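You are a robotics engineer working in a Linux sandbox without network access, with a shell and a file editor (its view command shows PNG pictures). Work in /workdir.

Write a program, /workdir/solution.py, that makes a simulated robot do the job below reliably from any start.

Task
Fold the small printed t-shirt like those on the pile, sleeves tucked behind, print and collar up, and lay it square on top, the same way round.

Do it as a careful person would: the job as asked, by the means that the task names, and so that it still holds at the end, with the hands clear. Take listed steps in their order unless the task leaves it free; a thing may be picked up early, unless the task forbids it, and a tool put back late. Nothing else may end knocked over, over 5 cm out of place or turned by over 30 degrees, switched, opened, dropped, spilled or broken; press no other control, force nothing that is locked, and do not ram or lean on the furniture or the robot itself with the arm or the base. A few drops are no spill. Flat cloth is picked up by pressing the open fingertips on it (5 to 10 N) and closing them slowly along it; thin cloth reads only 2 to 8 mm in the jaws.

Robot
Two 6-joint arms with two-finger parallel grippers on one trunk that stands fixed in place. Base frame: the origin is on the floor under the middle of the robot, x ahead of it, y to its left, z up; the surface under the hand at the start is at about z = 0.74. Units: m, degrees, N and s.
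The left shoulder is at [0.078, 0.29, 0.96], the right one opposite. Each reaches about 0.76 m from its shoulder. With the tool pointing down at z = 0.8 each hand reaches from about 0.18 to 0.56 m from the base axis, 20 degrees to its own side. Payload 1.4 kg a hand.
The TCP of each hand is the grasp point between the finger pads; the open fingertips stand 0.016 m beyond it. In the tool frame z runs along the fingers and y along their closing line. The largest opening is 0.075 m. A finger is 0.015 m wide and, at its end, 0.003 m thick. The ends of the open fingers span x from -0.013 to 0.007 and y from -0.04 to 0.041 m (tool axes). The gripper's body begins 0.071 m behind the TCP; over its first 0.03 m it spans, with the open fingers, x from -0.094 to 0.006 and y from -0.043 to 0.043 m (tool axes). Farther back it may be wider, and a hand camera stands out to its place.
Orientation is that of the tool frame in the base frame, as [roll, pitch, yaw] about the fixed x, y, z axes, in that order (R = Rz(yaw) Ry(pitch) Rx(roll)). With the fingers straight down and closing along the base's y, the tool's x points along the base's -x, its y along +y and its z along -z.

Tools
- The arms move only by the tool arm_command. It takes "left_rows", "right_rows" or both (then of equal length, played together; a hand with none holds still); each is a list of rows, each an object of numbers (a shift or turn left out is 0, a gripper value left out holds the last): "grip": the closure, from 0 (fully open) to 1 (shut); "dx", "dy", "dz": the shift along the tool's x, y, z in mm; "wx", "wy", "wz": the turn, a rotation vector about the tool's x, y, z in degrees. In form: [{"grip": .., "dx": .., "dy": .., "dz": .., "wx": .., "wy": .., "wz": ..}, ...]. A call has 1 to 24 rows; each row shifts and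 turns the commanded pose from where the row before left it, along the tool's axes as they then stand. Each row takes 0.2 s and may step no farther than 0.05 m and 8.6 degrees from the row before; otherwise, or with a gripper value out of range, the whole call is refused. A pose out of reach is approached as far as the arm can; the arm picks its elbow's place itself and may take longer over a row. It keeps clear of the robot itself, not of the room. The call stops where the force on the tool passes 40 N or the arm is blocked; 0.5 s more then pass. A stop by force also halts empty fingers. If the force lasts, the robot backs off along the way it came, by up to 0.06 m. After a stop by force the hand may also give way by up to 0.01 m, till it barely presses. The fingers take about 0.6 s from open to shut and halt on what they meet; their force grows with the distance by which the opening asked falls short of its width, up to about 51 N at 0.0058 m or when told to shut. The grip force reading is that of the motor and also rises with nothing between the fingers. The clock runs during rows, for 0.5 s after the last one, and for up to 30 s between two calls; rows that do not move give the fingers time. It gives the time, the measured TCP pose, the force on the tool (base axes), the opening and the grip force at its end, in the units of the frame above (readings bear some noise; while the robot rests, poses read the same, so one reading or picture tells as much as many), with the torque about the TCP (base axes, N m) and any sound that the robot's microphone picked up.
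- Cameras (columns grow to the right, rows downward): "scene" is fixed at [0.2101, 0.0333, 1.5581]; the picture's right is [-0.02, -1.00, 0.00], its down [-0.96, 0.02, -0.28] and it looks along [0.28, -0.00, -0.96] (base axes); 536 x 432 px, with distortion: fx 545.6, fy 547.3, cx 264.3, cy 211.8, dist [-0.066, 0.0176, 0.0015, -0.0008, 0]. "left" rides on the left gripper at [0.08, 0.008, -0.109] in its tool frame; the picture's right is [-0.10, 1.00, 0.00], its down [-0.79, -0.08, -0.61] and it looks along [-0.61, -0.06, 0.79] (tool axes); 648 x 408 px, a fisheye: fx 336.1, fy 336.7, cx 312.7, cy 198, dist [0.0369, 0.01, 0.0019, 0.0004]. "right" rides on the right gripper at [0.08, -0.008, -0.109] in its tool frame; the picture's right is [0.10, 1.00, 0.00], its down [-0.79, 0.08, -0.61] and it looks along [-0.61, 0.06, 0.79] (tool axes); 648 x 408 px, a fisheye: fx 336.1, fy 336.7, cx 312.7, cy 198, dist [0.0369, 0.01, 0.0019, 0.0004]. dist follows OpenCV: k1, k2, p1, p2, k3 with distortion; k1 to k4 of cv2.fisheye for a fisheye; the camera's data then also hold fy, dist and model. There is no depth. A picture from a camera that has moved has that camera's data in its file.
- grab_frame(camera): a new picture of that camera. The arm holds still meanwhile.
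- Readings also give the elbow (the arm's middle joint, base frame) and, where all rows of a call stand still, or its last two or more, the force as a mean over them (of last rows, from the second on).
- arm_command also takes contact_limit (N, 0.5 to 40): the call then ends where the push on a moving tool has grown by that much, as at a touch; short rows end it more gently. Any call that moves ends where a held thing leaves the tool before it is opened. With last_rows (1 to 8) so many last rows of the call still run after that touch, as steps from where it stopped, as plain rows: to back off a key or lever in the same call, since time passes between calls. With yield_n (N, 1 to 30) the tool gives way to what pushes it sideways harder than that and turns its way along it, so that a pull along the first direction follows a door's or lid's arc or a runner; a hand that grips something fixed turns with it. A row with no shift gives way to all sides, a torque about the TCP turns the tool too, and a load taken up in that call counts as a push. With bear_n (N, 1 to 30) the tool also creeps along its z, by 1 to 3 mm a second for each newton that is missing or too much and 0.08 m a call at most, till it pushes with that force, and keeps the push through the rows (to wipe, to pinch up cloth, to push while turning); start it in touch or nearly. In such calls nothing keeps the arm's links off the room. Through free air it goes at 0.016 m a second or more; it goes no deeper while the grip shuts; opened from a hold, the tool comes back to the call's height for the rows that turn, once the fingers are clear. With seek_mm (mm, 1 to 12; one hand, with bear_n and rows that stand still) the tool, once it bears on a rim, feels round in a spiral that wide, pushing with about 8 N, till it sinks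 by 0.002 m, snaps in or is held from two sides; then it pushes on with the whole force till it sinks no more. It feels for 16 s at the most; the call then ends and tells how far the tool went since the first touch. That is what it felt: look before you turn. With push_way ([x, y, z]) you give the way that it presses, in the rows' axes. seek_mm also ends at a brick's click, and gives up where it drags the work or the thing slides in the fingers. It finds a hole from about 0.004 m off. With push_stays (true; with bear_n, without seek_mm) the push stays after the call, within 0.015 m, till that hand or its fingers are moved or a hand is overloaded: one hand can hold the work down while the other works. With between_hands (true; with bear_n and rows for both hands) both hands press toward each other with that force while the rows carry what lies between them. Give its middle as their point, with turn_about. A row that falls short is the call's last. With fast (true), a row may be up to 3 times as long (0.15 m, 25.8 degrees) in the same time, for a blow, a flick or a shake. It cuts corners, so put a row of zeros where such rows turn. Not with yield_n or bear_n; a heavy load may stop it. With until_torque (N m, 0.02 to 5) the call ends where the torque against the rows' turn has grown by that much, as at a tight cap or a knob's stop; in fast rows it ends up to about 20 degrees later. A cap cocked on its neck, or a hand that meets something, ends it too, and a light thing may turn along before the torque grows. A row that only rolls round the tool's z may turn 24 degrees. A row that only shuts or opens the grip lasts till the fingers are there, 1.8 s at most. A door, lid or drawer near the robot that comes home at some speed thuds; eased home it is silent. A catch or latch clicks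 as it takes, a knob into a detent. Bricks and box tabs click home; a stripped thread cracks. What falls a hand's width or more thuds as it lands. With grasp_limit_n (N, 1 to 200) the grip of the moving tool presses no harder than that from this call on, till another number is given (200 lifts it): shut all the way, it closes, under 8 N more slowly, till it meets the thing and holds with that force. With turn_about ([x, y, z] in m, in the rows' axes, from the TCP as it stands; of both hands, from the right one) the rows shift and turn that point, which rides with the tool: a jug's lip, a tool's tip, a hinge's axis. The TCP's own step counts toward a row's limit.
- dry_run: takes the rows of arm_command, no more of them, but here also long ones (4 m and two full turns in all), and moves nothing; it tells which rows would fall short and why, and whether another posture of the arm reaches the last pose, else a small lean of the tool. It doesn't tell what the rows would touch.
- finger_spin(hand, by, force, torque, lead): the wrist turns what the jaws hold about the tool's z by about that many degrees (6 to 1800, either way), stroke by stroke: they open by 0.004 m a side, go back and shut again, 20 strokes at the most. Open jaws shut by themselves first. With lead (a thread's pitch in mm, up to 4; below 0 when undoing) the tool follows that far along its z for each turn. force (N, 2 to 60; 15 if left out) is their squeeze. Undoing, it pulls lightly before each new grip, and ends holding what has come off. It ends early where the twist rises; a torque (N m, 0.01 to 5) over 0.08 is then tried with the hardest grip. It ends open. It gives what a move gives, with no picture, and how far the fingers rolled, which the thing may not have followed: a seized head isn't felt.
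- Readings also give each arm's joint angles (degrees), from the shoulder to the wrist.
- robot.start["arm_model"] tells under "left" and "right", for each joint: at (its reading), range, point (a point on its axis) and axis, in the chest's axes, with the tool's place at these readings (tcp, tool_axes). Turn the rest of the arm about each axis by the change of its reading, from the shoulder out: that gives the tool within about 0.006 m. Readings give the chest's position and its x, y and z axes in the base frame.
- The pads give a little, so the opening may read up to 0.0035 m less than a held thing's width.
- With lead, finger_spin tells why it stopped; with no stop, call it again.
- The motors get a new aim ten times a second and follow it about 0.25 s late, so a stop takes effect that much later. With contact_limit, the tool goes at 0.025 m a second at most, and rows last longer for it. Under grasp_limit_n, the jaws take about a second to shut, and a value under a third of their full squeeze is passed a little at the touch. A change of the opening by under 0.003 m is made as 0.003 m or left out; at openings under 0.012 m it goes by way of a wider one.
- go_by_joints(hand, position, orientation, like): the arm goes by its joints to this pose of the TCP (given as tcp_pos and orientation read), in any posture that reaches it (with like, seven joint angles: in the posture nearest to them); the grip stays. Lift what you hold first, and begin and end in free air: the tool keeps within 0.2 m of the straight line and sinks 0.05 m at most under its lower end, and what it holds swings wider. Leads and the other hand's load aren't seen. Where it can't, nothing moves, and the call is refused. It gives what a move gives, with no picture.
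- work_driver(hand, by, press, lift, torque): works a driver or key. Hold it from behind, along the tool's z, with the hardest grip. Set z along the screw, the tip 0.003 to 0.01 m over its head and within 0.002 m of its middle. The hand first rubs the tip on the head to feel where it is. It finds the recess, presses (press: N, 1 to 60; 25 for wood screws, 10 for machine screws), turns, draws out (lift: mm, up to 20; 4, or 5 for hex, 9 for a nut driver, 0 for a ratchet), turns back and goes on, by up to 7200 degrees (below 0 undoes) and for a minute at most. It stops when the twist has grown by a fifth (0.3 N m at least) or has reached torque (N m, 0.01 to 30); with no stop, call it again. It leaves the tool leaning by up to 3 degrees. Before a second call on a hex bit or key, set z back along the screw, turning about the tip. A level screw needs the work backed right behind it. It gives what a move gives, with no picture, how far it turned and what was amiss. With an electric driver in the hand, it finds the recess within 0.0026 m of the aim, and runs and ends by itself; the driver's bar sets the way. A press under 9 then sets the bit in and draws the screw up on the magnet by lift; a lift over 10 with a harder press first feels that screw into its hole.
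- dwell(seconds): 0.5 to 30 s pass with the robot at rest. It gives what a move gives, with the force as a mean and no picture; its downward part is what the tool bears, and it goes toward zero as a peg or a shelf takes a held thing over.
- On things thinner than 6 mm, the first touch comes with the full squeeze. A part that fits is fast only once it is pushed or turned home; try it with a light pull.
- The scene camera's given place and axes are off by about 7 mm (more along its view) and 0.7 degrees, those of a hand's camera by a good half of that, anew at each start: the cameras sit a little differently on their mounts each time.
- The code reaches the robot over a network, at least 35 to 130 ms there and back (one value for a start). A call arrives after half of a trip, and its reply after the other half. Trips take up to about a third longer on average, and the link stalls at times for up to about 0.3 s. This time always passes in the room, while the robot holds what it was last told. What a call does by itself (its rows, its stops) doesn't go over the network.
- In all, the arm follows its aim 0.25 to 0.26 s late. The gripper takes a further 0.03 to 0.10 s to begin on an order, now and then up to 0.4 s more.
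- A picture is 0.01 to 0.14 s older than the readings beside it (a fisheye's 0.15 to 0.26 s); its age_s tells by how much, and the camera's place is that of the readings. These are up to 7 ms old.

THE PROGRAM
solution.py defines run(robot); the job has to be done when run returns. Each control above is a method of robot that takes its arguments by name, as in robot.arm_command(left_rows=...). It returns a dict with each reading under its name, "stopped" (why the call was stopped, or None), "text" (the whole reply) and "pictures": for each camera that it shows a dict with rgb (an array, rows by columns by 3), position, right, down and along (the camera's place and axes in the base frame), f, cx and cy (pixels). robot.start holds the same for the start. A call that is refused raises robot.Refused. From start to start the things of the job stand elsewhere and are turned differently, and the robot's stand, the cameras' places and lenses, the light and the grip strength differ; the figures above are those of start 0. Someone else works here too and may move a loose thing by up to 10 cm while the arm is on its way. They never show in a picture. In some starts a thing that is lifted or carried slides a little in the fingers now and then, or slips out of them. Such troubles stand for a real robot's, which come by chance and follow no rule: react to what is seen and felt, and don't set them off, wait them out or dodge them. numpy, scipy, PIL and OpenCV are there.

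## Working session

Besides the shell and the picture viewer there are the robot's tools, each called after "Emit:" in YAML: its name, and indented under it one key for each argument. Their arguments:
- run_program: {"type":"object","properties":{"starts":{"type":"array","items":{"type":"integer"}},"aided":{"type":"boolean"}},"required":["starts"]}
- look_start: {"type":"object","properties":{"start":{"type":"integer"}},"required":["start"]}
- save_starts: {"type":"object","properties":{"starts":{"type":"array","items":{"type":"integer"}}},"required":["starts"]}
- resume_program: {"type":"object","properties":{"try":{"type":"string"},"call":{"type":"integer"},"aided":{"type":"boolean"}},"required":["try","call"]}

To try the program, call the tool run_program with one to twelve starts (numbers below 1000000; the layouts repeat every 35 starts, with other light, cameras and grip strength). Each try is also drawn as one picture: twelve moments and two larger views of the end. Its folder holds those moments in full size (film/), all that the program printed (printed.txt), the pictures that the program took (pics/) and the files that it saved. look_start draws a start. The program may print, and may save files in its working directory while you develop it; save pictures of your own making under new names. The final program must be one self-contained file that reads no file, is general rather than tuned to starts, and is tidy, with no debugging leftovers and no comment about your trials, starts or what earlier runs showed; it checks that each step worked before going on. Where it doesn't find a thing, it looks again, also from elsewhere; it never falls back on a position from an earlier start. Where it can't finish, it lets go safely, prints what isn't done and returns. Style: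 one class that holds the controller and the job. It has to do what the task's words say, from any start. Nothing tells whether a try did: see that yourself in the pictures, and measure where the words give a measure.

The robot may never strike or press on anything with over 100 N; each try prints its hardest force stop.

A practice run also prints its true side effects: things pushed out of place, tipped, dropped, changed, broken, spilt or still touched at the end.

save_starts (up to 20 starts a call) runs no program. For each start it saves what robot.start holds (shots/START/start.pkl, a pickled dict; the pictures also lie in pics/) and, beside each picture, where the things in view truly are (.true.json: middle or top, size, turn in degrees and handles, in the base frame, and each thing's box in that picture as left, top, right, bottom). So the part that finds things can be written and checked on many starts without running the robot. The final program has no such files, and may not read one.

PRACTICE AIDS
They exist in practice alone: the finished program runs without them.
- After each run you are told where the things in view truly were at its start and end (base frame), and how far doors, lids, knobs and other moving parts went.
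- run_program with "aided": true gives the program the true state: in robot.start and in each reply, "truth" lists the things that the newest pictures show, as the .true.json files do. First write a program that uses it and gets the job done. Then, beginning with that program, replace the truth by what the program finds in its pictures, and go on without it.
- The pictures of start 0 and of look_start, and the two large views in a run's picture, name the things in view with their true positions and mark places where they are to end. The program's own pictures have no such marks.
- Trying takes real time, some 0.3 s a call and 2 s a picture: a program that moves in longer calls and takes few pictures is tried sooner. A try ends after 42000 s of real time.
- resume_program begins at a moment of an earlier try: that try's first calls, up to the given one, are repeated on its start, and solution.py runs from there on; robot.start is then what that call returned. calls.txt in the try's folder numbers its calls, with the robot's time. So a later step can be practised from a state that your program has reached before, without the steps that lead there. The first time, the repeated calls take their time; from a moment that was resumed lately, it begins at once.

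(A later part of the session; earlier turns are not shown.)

View /workdir/dev/sheet.png

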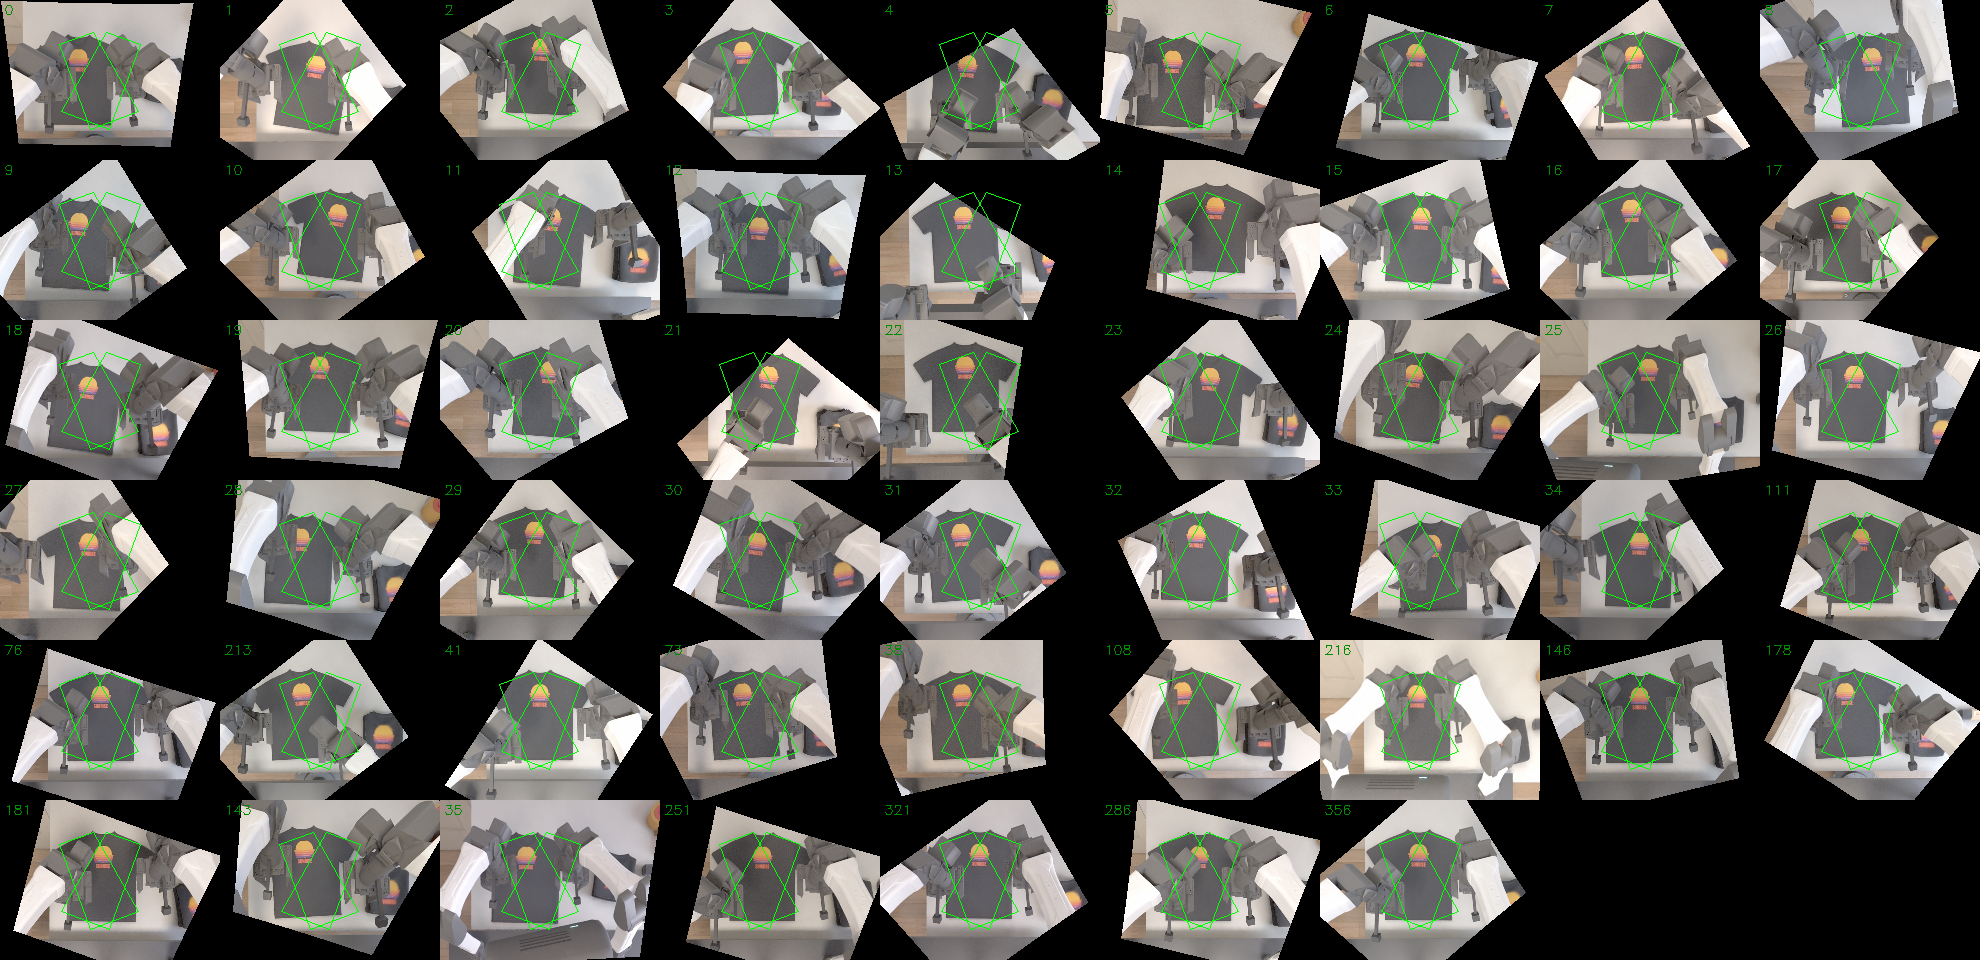

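```bash
cd /workdir && ls -la . src dev && cat src/a_head.py
```

```text
.:
total 76
drwxr-xr-x   8 agent agent  4096 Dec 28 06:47 .
drwxr-xr-x  22 root  root   4096 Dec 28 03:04 ..
drwxr-xr-x   2 agent agent  4096 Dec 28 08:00 dev
drwxr-xr-x   2 agent agent  4096 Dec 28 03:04 pics
drwxr-xr-x 105 agent agent  4096 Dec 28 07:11 runs
drwxr-xr-x  37 agent agent  4096 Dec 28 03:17 shots
-rw-r--r--   1 agent agent 43762 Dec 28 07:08 solution.py
drwxr-xr-x   2 agent agent  4096 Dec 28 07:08 src
drwxr-xr-x   3 agent agent  4096 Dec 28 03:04 start0

dev:
total 31436
drwxr-xr-x 2 agent agent    4096 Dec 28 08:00 .
drwxr-xr-x 8 agent agent    4096 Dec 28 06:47 ..
-rw-r--r-- 1 agent agent    9550 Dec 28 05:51 base.py
-rwxr-xr-x 1 agent agent     226 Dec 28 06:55 build.sh
-rw-r--r-- 1 agent agent    1442 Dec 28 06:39 cal0.py
-rw-r--r-- 1 agent agent    1054 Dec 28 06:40 cal1.py
-rw-r--r-- 1 agent agent    3221 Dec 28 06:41 cal2.py
-rw-r--r-- 1 agent agent    1513 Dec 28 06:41 cal3.py
-rw-r--r-- 1 agent agent    1904 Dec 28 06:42 cal4.py
-rw-r--r-- 1 agent agent    2552 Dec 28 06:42 cal5.py
-rw-r--r-- 1 agent agent     433 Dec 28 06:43 cal6.py
-rw-r--r-- 1 agent agent    1051 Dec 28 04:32 coll.pkl
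-rw-r--r-- 1 agent agent    4125 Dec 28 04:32 coll.py
-rw-r--r-- 1 agent agent    1452 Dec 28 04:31 coll2.py
-rw-r--r-- 1 agent agent    2982 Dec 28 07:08 devsub.py
-rw-r--r-- 1 agent agent    1666 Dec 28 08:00 ev.py
-rw-r--r-- 1 agent agent    4564 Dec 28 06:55 fake.py
-rw-r--r-- 1 agent agent     153 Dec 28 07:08 fake_more.py
-rw-r--r-- 1 agent agent    1136 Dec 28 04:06 fric.py
-rw-r--r-- 1 agent agent    1009 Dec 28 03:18 geo.py
-rw-r--r-- 1 agent agent    2443 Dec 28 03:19 kin.py
-rw-r--r-- 1 agent agent    1127 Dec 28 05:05 lay.py
-rw-r--r-- 1 agent agent 3789750 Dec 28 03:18 m_a.png
-rw-r--r-- 1 agent agent 3835339 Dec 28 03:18 m_b.png
-rw-r--r-- 1 agent agent 3495530 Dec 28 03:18 m_c.png
-rw-r--r-- 1 agent agent    1374 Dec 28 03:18 mont.py
-rw-r--r-- 1 agent agent     595 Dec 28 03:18 mont2.py
-rw-r--r-- 1 agent agent     989 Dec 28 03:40 multi.py
-rw-r--r-- 1 agent agent       8 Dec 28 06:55 novars.py
-rw-r--r-- 1 agent agent    1247 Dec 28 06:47 off.py
-rw-r--r-- 1 agent agent     655 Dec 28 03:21 p1.py
-rw-r--r-- 1 agent agent    1628 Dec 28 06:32 p10.py
-rw-r--r-- 1 agent agent    2950 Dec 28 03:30 p2.py
-rw-r--r-- 1 agent agent    1948 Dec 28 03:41 p3.py
-rw-r--r-- 1 agent agent    1314 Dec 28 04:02 p4.py
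-rw-r--r-- 1 agent agent    2961 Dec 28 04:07 p5.py
-rw-r--r-- 1 agent agent    2479 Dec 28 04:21 p6.py
-rw-r--r-- 1 agent agent    7481 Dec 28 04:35 p7.py
-rw-r--r-- 1 agent agent    5267 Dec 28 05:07 p8.py
-rw-r--r-- 1 agent agent    5081 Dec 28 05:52 p9.py
-rw-r--r-- 1 agent agent     795 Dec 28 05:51 piles.py
-rw-r--r-- 1 agent agent 3674862 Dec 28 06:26 s1.png
-rw-r--r-- 1 agent agent 3646176 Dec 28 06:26 s2.png
-rw-r--r-- 1 agent agent 2077278 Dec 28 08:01 sheet.png
-rw-r--r-- 1 agent agent    1111 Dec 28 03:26 sheet.py
-rw-r--r-- 1 agent agent    1503 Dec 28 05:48 steps.py
-rw-r--r-- 1 agent agent    1068 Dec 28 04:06 stiff.py
-rw-r--r-- 1 agent agent    1256 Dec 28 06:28 summ.py
-rw-r--r-- 1 agent agent    1573 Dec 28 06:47 t1.py
-rw-r--r-- 1 agent agent    1084 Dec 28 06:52 t2.py
-rw-r--r-- 1 agent agent    1183 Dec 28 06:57 t3.py
-rw-r--r-- 1 agent agent     928 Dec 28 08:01 t4.py
-rw-r--r-- 1 agent agent 2172378 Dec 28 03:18 t_right_a.png
-rw-r--r-- 1 agent agent 2213511 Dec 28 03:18 t_right_b.png
-rw-r--r-- 1 agent agent 2025790 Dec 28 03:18 t_right_c.png
-rw-r--r-- 1 agent agent 1659962 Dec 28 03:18 t_scene_a.png
-rw-r--r-- 1 agent agent 1648498 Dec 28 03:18 t_scene_b.png
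-rw-r--r-- 1 agent agent 1681284 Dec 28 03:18 t_scene_c.png
-rw-r--r-- 1 agent agent    1393 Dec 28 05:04 tops.py
-rw-r--r-- 1 agent agent    1000 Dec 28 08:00 tr.py
-rw-r--r-- 1 agent agent     670 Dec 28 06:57 v1.py
-rw-r--r-- 1 agent agent     357 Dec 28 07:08 v2.py
-rw-r--r-- 1 agent agent    1762 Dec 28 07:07 vw.py

src:
total 60
drwxr-xr-x 2 agent agent  4096 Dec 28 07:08 .
drwxr-xr-x 8 agent agent  4096 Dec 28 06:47 ..
-rw-r--r-- 1 agent agent  9657 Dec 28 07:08 a_head.py
-rw-r--r-- 1 agent agent  9558 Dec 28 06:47 b_arms.py
-rw-r--r-- 1 agent agent  6598 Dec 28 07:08 c_eyes.py
-rw-r--r-- 1 agent agent 14610 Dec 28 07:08 d_job.py
-rw-r--r-- 1 agent agent    47 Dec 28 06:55 z_run.py
"""Folds the small printed t-shirt and lays it on the pile of folded ones.

The shirt stays print up throughout. Both hands pinch it on a fold line, lift it and lay it down
again so that what hangs on the other side ends underneath: first one side, then the other, and
last the lower half, on the pile.

A frame is (x, y, heading in degrees) on the table. In it, u runs toward the collar and v to the left.
"""
import re

import cv2
import numpy as np
from scipy import ndimage
from scipy.spatial.transform import Rotation

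SIDE = {'left': 1, 'right': -1}
TABLE = 0.742
UP = np.array([0.0, 0.0, 1.0])

# The arm: joints in use, margins to their ends, friction and play (rad), stiffness (N m / rad).
JOINTS = [0, 1, 3, 4, 5, 6]
MARGIN = np.radians([[5, 5], [8, 8], [21, 6], [9, 9], [6, 6], [6, 6]])
FRICTION = np.radians([0.3, 1.0, 1.0, 1.9, 1.0, 1.3])
PLAY = np.radians([0, 0, 0, 0.35, 0.35, 0.35])
STIFFNESS = np.array([80, 80, 80, 12, 12, 12.0])
EASY_ELBOW = np.radians(38)

# The hand, in tool axes: the fingertips, the camera, where it sees best, and the corners of its body.
TIP = np.array([-0.003, 0, 0.016])
LENS, SIGHT = np.array([0.08, 0, -0.109]), np.array([-0.47, 0, 0.883])
BODY = np.array([(x, side * y, z) for side in (1, -1) for x, y, z in
                 [(0.1, 0.02, -0.12), (0, 0.06, -0.055), (-0.095, 0.058, -0.06), (0, 0.04, -0.14)]])

# The left half of the flat shirt, from the middle of its hem, and of a folded one, from its centre.
FLAT_HALF = [(0, 0), (0, 0.1665), (0.26, 0.168), (0.249, 0.2045), (0.337, 0.2595), (0.346, 0.2523),
             (0.385, 0.193), (0.406, 0.153), (0.436, 0.0745), (0.441, 0.064), (0.45, 0.054),
             (0.442, 0.041), (0.4345, 0.015), (0.4345, 0)]
FOLDED_HALF = [(-0.113, 0), (-0.11, 0.075), (-0.1, 0.084), (0.08, 0.091), (0.087, 0.087), (0.099, 0.063),
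               (0.109, 0.052), (0.1, 0.036), (0.096, 0.012), (0.096, 0)]
HALF_WIDTH, PRINT_U, NECK_U = 0.1665, 0.33, 0.4345
FOLDED_LENGTH, FOLDED_WIDTH, FOLDED_THICKNESS = 0.229, 0.189, 0.021

# Where the flat shirt is pinched to tuck a side under (u, v), and where its hem is best worked on (x).
HEM_PINCH, SHOULDER_PINCH = (0.022, 0.075), (0.4, 0.075)
HEM_X = 0.235
# The length from the last fold to the neck, and how far from the middle that fold is pinched.
UPPER_LENGTH, FOLD_PINCH = 0.216, 0.05
# How far from its base an arm can press on the table, and how far it can carry.
PINCH_REACH, CARRY_REACH = 0.645, 0.745
LIFTS = (0.19, 0.155)
CARRY_TILT = 38

# The estimated errors, as parts of one vector. A hand's are those of its joints (6), of the arm's
# place (3) and of its camera's mount (6). THING is the frame and height of what is looked at.
SCENE, THING, JITTER = slice(0, 6), slice(6, 10), slice(10, 16)
ERRORS = {'left': slice(16, 31), 'right': slice(31, 46)}


class Trouble(Exception):
    """A step didn't work."""


def spin(vector):
    return cv2.Rodrigues(np.asarray(vector, float))[0]


def unspin(matrix):
    return cv2.Rodrigues(matrix)[0].ravel()


def way(heading):
    return np.array([np.cos(np.radians(heading)), np.sin(np.radians(heading))])


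def heading_of(vector):
    return np.degrees(np.arctan2(vector[1], vector[0]))


def place(frame, u, v=0.0):
    """Base x and y of the frame's points (u, v)."""
    return frame[:2] + np.multiply.outer(u, way(frame[2])) + np.multiply.outer(v, way(frame[2] + 90))


def local(frame, points):
    """The (u, v) of points in the frame."""
    return (points[..., :2] - frame[:2]) @ np.array([way(frame[2]), way(frame[2] + 90)]).T


def shifted(frame, u, v=0.0, turn=0.0):
    return np.r_[place(frame, u, v), frame[2] + turn]


def leaned(axes, heading, degrees):
    """Tool axes with the fingertips swung from straight down toward that heading."""
    return spin(np.r_[way(heading - 90), 0] * np.radians(degrees)) @ axes


def tool(yaw, tilt=0.0):
    """Tool axes for jaws that close across the heading yaw, with the fingers tilted along it."""
    return leaned(spin(UP * np.radians(yaw)) @ np.diag([-1.0, 1, -1]), yaw, tilt)


def whole(half):
    """The closed outline of which the left half is given."""
    return np.vstack([half, np.multiply(half[-2::-1], [1, -1])])


def edge_points(half, spacing=0.006):
    """Points along an outline and their outward normals."""
    corners, points, normals = whole(half), [], []
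    for start, end in zip(corners[:-1], corners[1:]):
        along = end - start
        count = int(np.linalg.norm(along) / spacing)
        points += [start + (k + 0.5) / count * along for k in range(count)]
        normals += [np.array([-along[1], along[0]]) / np.linalg.norm(along)] * count
    return np.array(points), np.array(normals)


def project(picture, points):
    """Pixels of points in the base frame; far outside the picture where the lens doesn't see them."""
    x, y, z = ((points - picture['position']) @ picture[axis] for axis in ('right', 'down', 'along'))
    k = picture['dist']
    if picture['model'] == 'fisheye':
        radius = np.maximum(np.hypot(x, y), 1e-9)
        angle = np.arctan2(radius, z)
        gain = angle * np.polyval([k[3], k[2], k[1], k[0], 1], angle ** 2) / radius
        column, row, seen = x * gain, y * gain, angle < 1.35
    else:
        a, b = x / np.maximum(z, 1e-3), y / np.maximum(z, 1e-3)
        square = a * a + b * b
        gain = np.polyval([k[4], k[1], k[0], 1], square)
        column = a * gain + 2 * k[2] * a * b + k[3] * (square + 2 * a * a)
        row = b * gain + k[2] * (square + 2 * b * b) + 2 * k[3] * a * b
        seen = square < 1
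    pixels = np.stack([picture['f'] * column + picture['cx'], picture['fy'] * row + picture['cy']], -1)
    return np.where(seen[..., None], pixels, -1000.0)


def sample(picture, pixels):
    """The picture's colours at these pixels; NaN outside it and on a hand camera's own open fingers."""
    columns, rows = pixels[..., 0].astype('f4'), pixels[..., 1].astype('f4')
    colours = cv2.remap(picture['smooth'], columns, rows, cv2.INTER_LINEAR, borderValue=[np.nan] * 3)
    if picture['model'] == 'fisheye':
        aside, below = np.abs(columns - picture['cx']), rows - picture['cy']
        colours[(below > 85) | (aside > 58) & (below > np.maximum(1.15 * aside - 185, -55))] = np.nan
    return colours


def top_view(picture, frame, height, us, vs):
    """The picture as seen from above, with a row for each u and a column for each v."""
    flat = place(frame, *np.meshgrid(us, vs, indexing='ij'))
    return sample(picture, project(picture, np.dstack([flat, np.full(flat.shape[:2], height)])))


def find_edges(picture, points, normals, reach):
    """Looks across each point's edge, within reach pixels, for a step from dark to light.

    Gives which were found, the direction looked in, and the edge's place along that direction.
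    """
    pixels = project(picture, points)
    along = project(picture, points + 0.002 * np.cross(UP, normals)) - pixels
    across = along[:, ::-1] * [-1, 1] / np.maximum(np.linalg.norm(along, axis=1, keepdims=True), 1e-9)
    offsets = np.arange(-reach - 3, reach + 4.0)
    light = sample(picture, pixels[:, None] + offsets[:, None] * across[:, None]).max(-1)
    steps = np.nan_to_num((light[:, 4:-2] - light[:, 2:-4]) * (light[:, 6:] + 8 > 1.45 * (light[:, :-6] + 8)))
    steps *= 1 - 0.5 * (offsets[3:-3] / reach) ** 2
    best = np.clip(steps.argmax(1), 1, 2 * reach - 1)
    before, peak, after = (steps[np.arange(len(best)), best + k] for k in (-1, 0, 1))
    found = (np.minimum(before, after) > 0) & (peak >= np.maximum(before, after))
    offset = best - reach + 0.5 * (before - after) / np.minimum(before - 2 * peak + after, -1e-6)
    return found & np.isfinite(light[:, reach + 3]), across, (pixels * across).sum(1) + offset


def find_prints(picture, height):
    """The coloured prints on dark cloth that a picture shows, taken to lie at that height.

    Gives for each its frame (the yellow end is the collar's) and the cloth's brightness.
    """
    cell = 0.003
    xs, ys = np.arange(0.1, 0.9, cell), np.arange(-0.75, 0.75, cell)
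    view = np.nan_to_num(top_view(picture, np.zeros(3), height, xs, ys))
    light = view.max(-1)
    colour = light - view.min(-1)
    vivid = (colour > 0.5 * light) & (colour > 45)
    near = lambda metres: np.ones((2 * int(metres / cell / 2) + 1,) * 2, 'u1')
    labels, count = ndimage.label(cv2.morphologyEx(vivid.astype('u1'), cv2.MORPH_CLOSE, near(0.02)))
    prints = []
    for label in np.flatnonzero(np.bincount(labels.ravel()) * cell ** 2 > 0.002)[1:]:
        blob = (labels == label).astype('u1')
        rim = (cv2.dilate(blob, near(0.045)) > cv2.dilate(blob, near(0.02))) & (light > 0)
        if blob.sum() * cell ** 2 > 0.016 or not rim.any():
            continue
        if np.percentile(light[rim], 75) < 0.5 * np.percentile(light[blob > 0], 75):
            warm, yellow = (np.array(ndimage.center_of_mass(np.maximum(view[..., k] - view[..., 2], 1e-3) * blob))
                            for k in (0, 1))
            frame = np.r_[np.array([xs[0], ys[0]]) + cell * warm, heading_of(yellow - warm)]
            prints.append((frame, np.median(light[rim])))
    return prints


def obstacles(point):
    """How deep a point lies in the table, the robot's stand and an arm's base, and the ways out."""
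    yield TABLE + 0.026 - point[2], UP
    depths = np.array([0.185 - point[0], 0.46 - abs(point[1]), 0.882 - point[2]])
    face = depths.argmin()
    yield depths[face], np.eye(3)[face] * (np.sign(point[1]) if face == 1 else 1)
    out = np.array([point[0] - 0.055, point[1] - 0.3 * np.sign(point[1]), 0])
    if point[2] < 1.05:
        yield 0.085 - np.linalg.norm(out), out / np.linalg.norm(out)
```

```bash
cd /workdir && cat src/b_arms.py src/c_eyes.py
```

```text
class ShirtFolder:
    """The controller of the two arms, what their cameras measure, and the job."""

    def __init__(self, robot):
        self.robot, self.reading = robot, robot.start
        self.arms = {hand: self.arm_from(robot.start['arm_model'][hand]) for hand in SIDE}
        self.errors, self.doubt = np.zeros(46), np.zeros((46, 46))
        self.doubt[SCENE, SCENE] = np.diag([0.007, 0.007, 0.012, 0.012, 0.012, 0.012]) ** 2
        for hand in SIDE:
            spread = np.diag(np.r_[np.radians([0.3, 0.2, 0.25, 2.8, 1.6, 2.2]), [0.004] * 3, [0.003] * 3, [0.005] * 3])
            # The fingertips are nearly where they read in the posture of the start.
            spread[6:9, 3:6] = -self.chain(hand, self.joints(hand))[2][:3, 3:] @ spread[3:6, 3:6]
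            self.doubt[ERRORS[hand], ERRORS[hand]] = spread @ spread.T
        self.commanded, self.goal, self.posture, self.pressing = {}, {}, {}, {}
        self.slack = {hand: np.zeros(6) for hand in SIDE}
        self.start_from_reading()

    # ---- The arms ----

    def arm_from(self, model):
        chest = np.array(self.reading['chest position'])
        limits = np.radians(np.array(model['range'])[JOINTS])
        axes = np.array(model['axis'])[JOINTS]
        tool_axes = spin(unspin(np.array(model['tool_axes']).T))
        return {'at': np.radians(np.array(model['at'])[JOINTS]), 'points': np.array(model['point'])[JOINTS] + chest,
                'axes': axes / np.linalg.norm(axes, axis=1, keepdims=True), 'tool': tool_axes,
                'tip': model['tcp'] + chest + tool_axes @ TIP,
                'low': limits[:, 0] + MARGIN[:, 0], 'high': limits[:, 1] - MARGIN[:, 1]}

    def joints(self, hand):
        return np.radians(np.array(self.reading[hand + '_joint angles'])[JOINTS])

    def chain(self, hand, joints):
        """The fingertips' place, the tool's axes and their Jacobian, as the motors would read them."""
        arm = self.arms[hand]
        turn, shift, points, axes = np.eye(3), np.zeros(3), [], []
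        for axis, point, angle in zip(arm['axes'], arm['points'], joints - arm['at']):
            points.append(turn @ point + shift)
            axes.append(turn @ axis)
            step = spin(axis * angle)
            turn, shift = turn @ step, shift + turn @ (point - step @ point)
        tip = turn @ arm['tip'] + shift
        return tip, turn @ arm['tool'], np.hstack([np.cross(axes, tip - points), axes]).T

    def true_chain(self, hand, joints, errors=None):
        """The same as they truly are, by the estimated errors."""
        errors = (self.errors if errors is None else errors)[ERRORS[hand]]
        tip, axes, jacobian = self.chain(hand, joints + errors[:6])
        return tip + errors[6:9], axes, jacobian

    def distance(self, hand, point):
        """How far a point lies from the axis of that arm's base."""
        return np.linalg.norm(point[:2] - self.arms[hand]['points'][0, :2])

    def solve(self, hand, tip, axes, joints):
        """Joint angles that put the fingertips there. The tool's axes give way to reach and obstacles."""
        low, high = self.arms[hand]['low'], self.arms[hand]['high']
        weights = np.array([1, 1, 1, 0.02, 0.02, 0.02])
        joints = np.clip(joints, low, high)
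        for _ in range(60):
            now, now_axes, jacobian = self.true_chain(hand, joints)
            misses = list(weights * np.r_[tip - now, unspin(axes @ now_axes.T)])
            slopes = list(jacobian * weights[:, None])
            if joints[2] < EASY_ELBOW:
                misses.append(0.02 * (EASY_ELBOW - joints[2]))
                slopes.append(0.02 * np.eye(6)[2])
            for lever in (BODY - TIP) @ now_axes.T:
                for depth, out in obstacles(now + lever):
                    if depth > 0:
                        misses.append(0.3 * depth)
                        slopes.append(0.3 * np.r_[out, np.cross(lever, out)] @ jacobian)
            misses, slopes = np.array(misses), np.array(slopes)
            free, step = np.ones(6, bool), np.zeros(6)
            while free.any():
                part = slopes[:, free]
                step[free] = np.linalg.solve(part.T @ part + 1e-4 * np.eye(free.sum()),
                                             part.T @ (misses - slopes[:, ~free] @ step[~free]))
                beyond = free & ((joints + step < low) | (joints + step > high))
                if not beyond.any():
                    break
                step[beyond] = (np.clip(joints + step, low, high) - joints)[beyond]
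                free &= ~beyond
            size = np.abs(step).max()
            joints = np.clip(joints + step * min(1, 0.25 / max(size, 1e-9)), low, high)
            if size < 4e-4:
                break
        return joints

    def start_from_reading(self):
        """Takes the measured poses as the commanded ones, as the robot does after a stop."""
        for hand in SIDE:
            axes = Rotation.from_euler('xyz', self.reading[hand + '_orientation'], degrees=True).as_matrix()
            self.commanded[hand] = (np.array(self.reading[hand + '_tcp_pos']), axes)
            self.posture[hand], self.pressing[hand] = self.joints(hand), 0.0
            self.goal[hand] = self.true_chain(hand, self.posture[hand])[:2]

    def aim(self, hand, tip, axes, press):
        """The TCP pose to command so that the soft joints come to rest there, pressing down so hard."""
        joints = self.solve(hand, tip, axes, self.posture[hand])
        lever = self.true_chain(hand, joints)[2][2]
        give = -lever / STIFFNESS * min(press, 0.042 / (lever ** 2 / STIFFNESS).sum())
        moved = joints - self.posture[hand] + (give if press > self.pressing[hand] else 0)
        self.slack[hand] = np.clip(self.slack[hand] + moved / np.radians(0.8), -1, 1)
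        self.posture[hand], self.pressing[hand] = joints, press
        tip, axes, _ = self.chain(hand, joints + (FRICTION + PLAY) * self.slack[hand] + give)
        return tip - axes @ TIP, axes

    def rows_to(self, hands, point):
        """The rows that take these hands from their goals to a point of a path."""
        start = {hand: self.goal[hand] + (self.pressing[hand],) for hand in hands}
        for hand in hands:
            if hand in point:
                self.goal[hand] = (np.array(point[hand][0], float), point[hand][1])
        shift = {hand: self.goal[hand][0] - start[hand][0] for hand in hands}
        turn = {hand: unspin(start[hand][1].T @ self.goal[hand][1]) for hand in hands}
        count = int(np.ceil(max([point.get('rows', 1)]
                                + [np.linalg.norm(shift[hand]) / point.get('step', 0.045) for hand in hands]
                                + [np.linalg.norm(turn[hand]) / np.radians(7) for hand in hands]) - 1e-6))
        rows = []
        for share in np.arange(1, count + 1) / count:
            steps = {}
            for hand in hands:
                (tip, axes, press), (tcp, tcp_axes) = start[hand], self.commanded[hand]
                press += share * (point.get('press', 0) - press)
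                self.commanded[hand] = self.aim(hand, tip + share * shift[hand], axes @ spin(share * turn[hand]), press)
                steps[hand] = (tcp_axes, self.commanded[hand][0] - tcp, unspin(tcp_axes.T @ self.commanded[hand][1]))
            parts = 1 + int(max(max(np.linalg.norm(move) / 0.0495, np.linalg.norm(twist) / np.radians(8.5))
                                for _, move, twist in steps.values()))
            for part in range(parts):
                row = {}
                for hand, (axes, move, twist) in steps.items():
                    values = np.r_[1000 * move @ axes @ spin(twist * part / parts), np.degrees(twist)] / parts
                    row[hand] = dict(zip(('dx', 'dy', 'dz', 'wx', 'wy', 'wz'), values.tolist()))
                    if 'opening' in point:
                        row[hand]['grip'] = 1 - point['opening'] / 0.075
                rows.append(row)
        return rows

    def send(self, rows, **options):
        """Plays rows of both hands. Gives why the call ended early, or None."""
        self.reading = self.robot.arm_command(**{hand + '_rows': [row[hand] for row in rows] for hand in rows[0]},
                                              **options)
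        return self.reading['stopped'] or ('out of reach' if 'out of reach' in self.reading['text'] else None)

    def move(self, *path):
        """Follows a path of points {hand: (fingertips' place, tool axes)}, taking it up again after a stop.

        A point may also give the step (m) or least number of rows to it, the jaws' opening and a press (N).
        """
        hands = [hand for hand in SIDE if any(hand in point for point in path)]
        for _ in range(4):
            rows = [(index, row) for index, point in enumerate(path) for row in self.rows_to(hands, point)]
            for first in range(0, len(rows), 24):
                stop = self.send([row for _, row in rows[first:first + 24]])
                if stop:
                    break
            else:
                return
            self.start_from_reading()
            if 'reach' not in stop and 'blocked' not in stop:
                raise Trouble(stop)
            row = re.search(r'row (\d+)', self.reading['text'])
            path = path[rows[min(first + (int(row[1]) - 1 if row else 0), len(rows) - 1)][0]:]
        raise Trouble(stop)

    def set_jaws(self, hands, opening, **options):
        if self.send([{hand: {'grip': 1 - opening / 0.075} for hand in hands}], **options):
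            self.start_from_reading()

    # ---- The cameras ----

    def look(self, camera):
        picture = dict(self.robot.grab_frame(camera=camera)['pictures'][camera], name=camera)
        picture.update({key: np.array(picture[key], float) for key in ('position', 'right', 'down', 'along')})
        picture['smooth'] = cv2.GaussianBlur(picture['rgb'].astype('f4'), (0, 0), 0.9)
        if camera in SIDE:
            picture.update(joints=self.joints(camera), play=PLAY * self.slack[camera])
        return picture

    def look_at(self, hand, target, yaw, tilt, distance):
        """A picture of the target from that hand, as near this yaw and tilt as it gets, with its camera so far off."""
        axes, back = tool(yaw, tilt), distance * SIGHT + LENS - TIP
        for _ in range(4):
            within_reach = self.true_chain(hand, self.solve(hand, target - axes @ back, axes, self.posture[hand]))[1]
            axes = spin(0.5 * unspin(within_reach @ axes.T)) @ axes
        pose = {hand: (target - axes @ back, axes), 'opening': 0.075}
        self.move(pose, pose)
        return self.look(hand)

    def corrected(self, picture, errors=None):
        """The picture with its camera's place and axes put right by the estimated errors."""
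        errors = self.errors if errors is None else errors
        if picture['name'] in SIDE:
            hand, mount = picture['name'], errors[ERRORS[picture['name']]][9:]
            read_tip, read_axes, _ = self.chain(hand, picture['joints'])
            tip, axes, _ = self.true_chain(hand, picture['joints'] - picture['play'] + errors[JITTER], errors)
            position = tip + axes @ (read_axes.T @ (picture['position'] - read_tip) + mount[:3])
            turn = axes @ spin(mount[3:]) @ read_axes.T
        else:
            position, turn = picture['position'] + errors[SCENE][:3], spin(errors[SCENE][3:])
        return dict(picture, position=position, **{axis: turn @ picture[axis] for axis in ('right', 'down', 'along')})

    def expect(self, frame, height, spread):
        """Makes a new thing the one that is looked at, with the spread of its x, y, heading and height."""
        self.errors[THING] = np.r_[frame, height]
        self.doubt[THING], self.doubt[:, THING] = 0, 0
        self.doubt[THING, THING] = np.diag(spread) ** 2

    def align(self, picture, half, thick=False):
        """Refines the thing's frame and the errors by its outline in the picture; tells whether that fitted.

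        Of a thick thing only the edges count whose sides face away from the camera.
        """
        def laid(errors):
            frame, height = errors[THING][:3], errors[THING][3]
            return np.c_[place(frame, *outline.T), np.full(len(outline), height)]

        def offsets(errors):
            return ((project(self.corrected(picture, errors), laid(errors)) * across).sum(1) - edges)[found]

        outline, normals = edge_points(half)
        doubt = self.doubt.copy()
        doubt[JITTER], doubt[:, JITTER] = 0, 0
        doubt[JITTER, JITTER] = np.eye(6) * np.radians(0.25) ** 2
        prior, before = np.linalg.inv(doubt), self.errors.copy()
        before[JITTER] = 0
        errors = before.copy()
        own = np.r_[THING, JITTER, ERRORS[picture['name']]] if picture['name'] in SIDE else np.r_[THING, SCENE]
        for reach in (45, 35, 25, 15, 8, 5, 4):
            view, points = self.corrected(picture, errors), laid(errors)
            outward = np.c_[place(np.r_[0, 0, errors[THING][2]], *normals.T), np.zeros(len(points))]
            found, across, edges = find_edges(view, points, outward, reach)
            shown = np.isfinite(sample(view, project(view, points)[None])[0, :, 0])
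            if thick:
                shown &= ((points - view['position']) * outward).sum(1) > 0.05
            found &= shown
            if found.sum() < 20:
                return False
            scale, slopes = max(0.8, reach / 6), np.zeros((found.sum(), len(errors)))
            misses = offsets(errors)
            for k in own:
                slopes[:, k] = (offsets(errors + 1e-5 * np.eye(len(errors))[k]) - misses) / 1e-5
            for _ in range(3):
                weights = 1 / (1 + (misses / scale) ** 2) / (3 * scale) ** 2
                information = prior + slopes.T @ (slopes * weights[:, None])
                errors -= np.linalg.solve(information, slopes.T @ (weights * misses) + prior @ (errors - before))
                misses = offsets(errors)
        if (np.abs(misses) < 2).sum() < 0.6 * shown.sum():
            return False
        errors[JITTER] = 0
        self.errors, self.doubt = errors, np.linalg.inv(information)
        return True

    def flat_fit(self, picture):
        """How well the flat shirt's outline fits round one of the picture's prints, and in which frame."""
        outline, normals = edge_points(FLAT_HALF)
        view, best = self.corrected(picture), (0.0, None)
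        for mark, level in find_prints(view, TABLE):
            for turn in range(-30, 31, 2):
                frame = shifted(mark + [0, 0, turn], -PRINT_U)
                rims = np.array([place(frame, *(outline + out * normals).T) for out in (-0.018, 0.018)])
                light = sample(view, project(view, np.dstack([rims, np.full(rims.shape[:2], TABLE)]))).max(-1)
                score = np.mean((light[0] < 1.5 * level) & (light[1] > 1.5 * level))
                best = max(best, (score, frame), key=lambda pair: pair[0])
        return best

    def cloth_near(self, frame):
        """The print of the shirt that should lie in this frame, and the points (x, y) that its cloth covers."""
        height, cell = TABLE + 0.004, 0.002
        view = self.corrected(self.look('scene'))
        off = lambda found: np.linalg.norm(found[0][:2] - place(frame, PRINT_U))
        prints = [found for found in find_prints(view, height) if off(found) < 0.15]
        if not prints:
            raise Trouble("the shirt's print doesn't show")
        mark, level = min(prints, key=off)
        us, vs = np.arange(-0.42, 0.2, cell), np.arange(-0.33, 0.33, cell)
        mark = np.r_[mark[:2], frame[2]]
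        light = top_view(view, mark, height, us, vs).max(-1)
        table = np.nanmedian(light[light > 1.8 * level])
        grid = np.meshgrid(us, vs, indexing='ij')
        dark = (light < 0.6 * level + 0.4 * table) | (np.hypot(*grid) < 0.06)
        points = place(mark, *grid)
        dark &= points[..., 0] > 0.19
        labels, _ = ndimage.label(ndimage.binary_opening(ndimage.binary_fill_holes(dark), iterations=2))
        return mark[:2], points[labels == labels[np.abs(us).argmin(), np.abs(vs).argmin()]]
```

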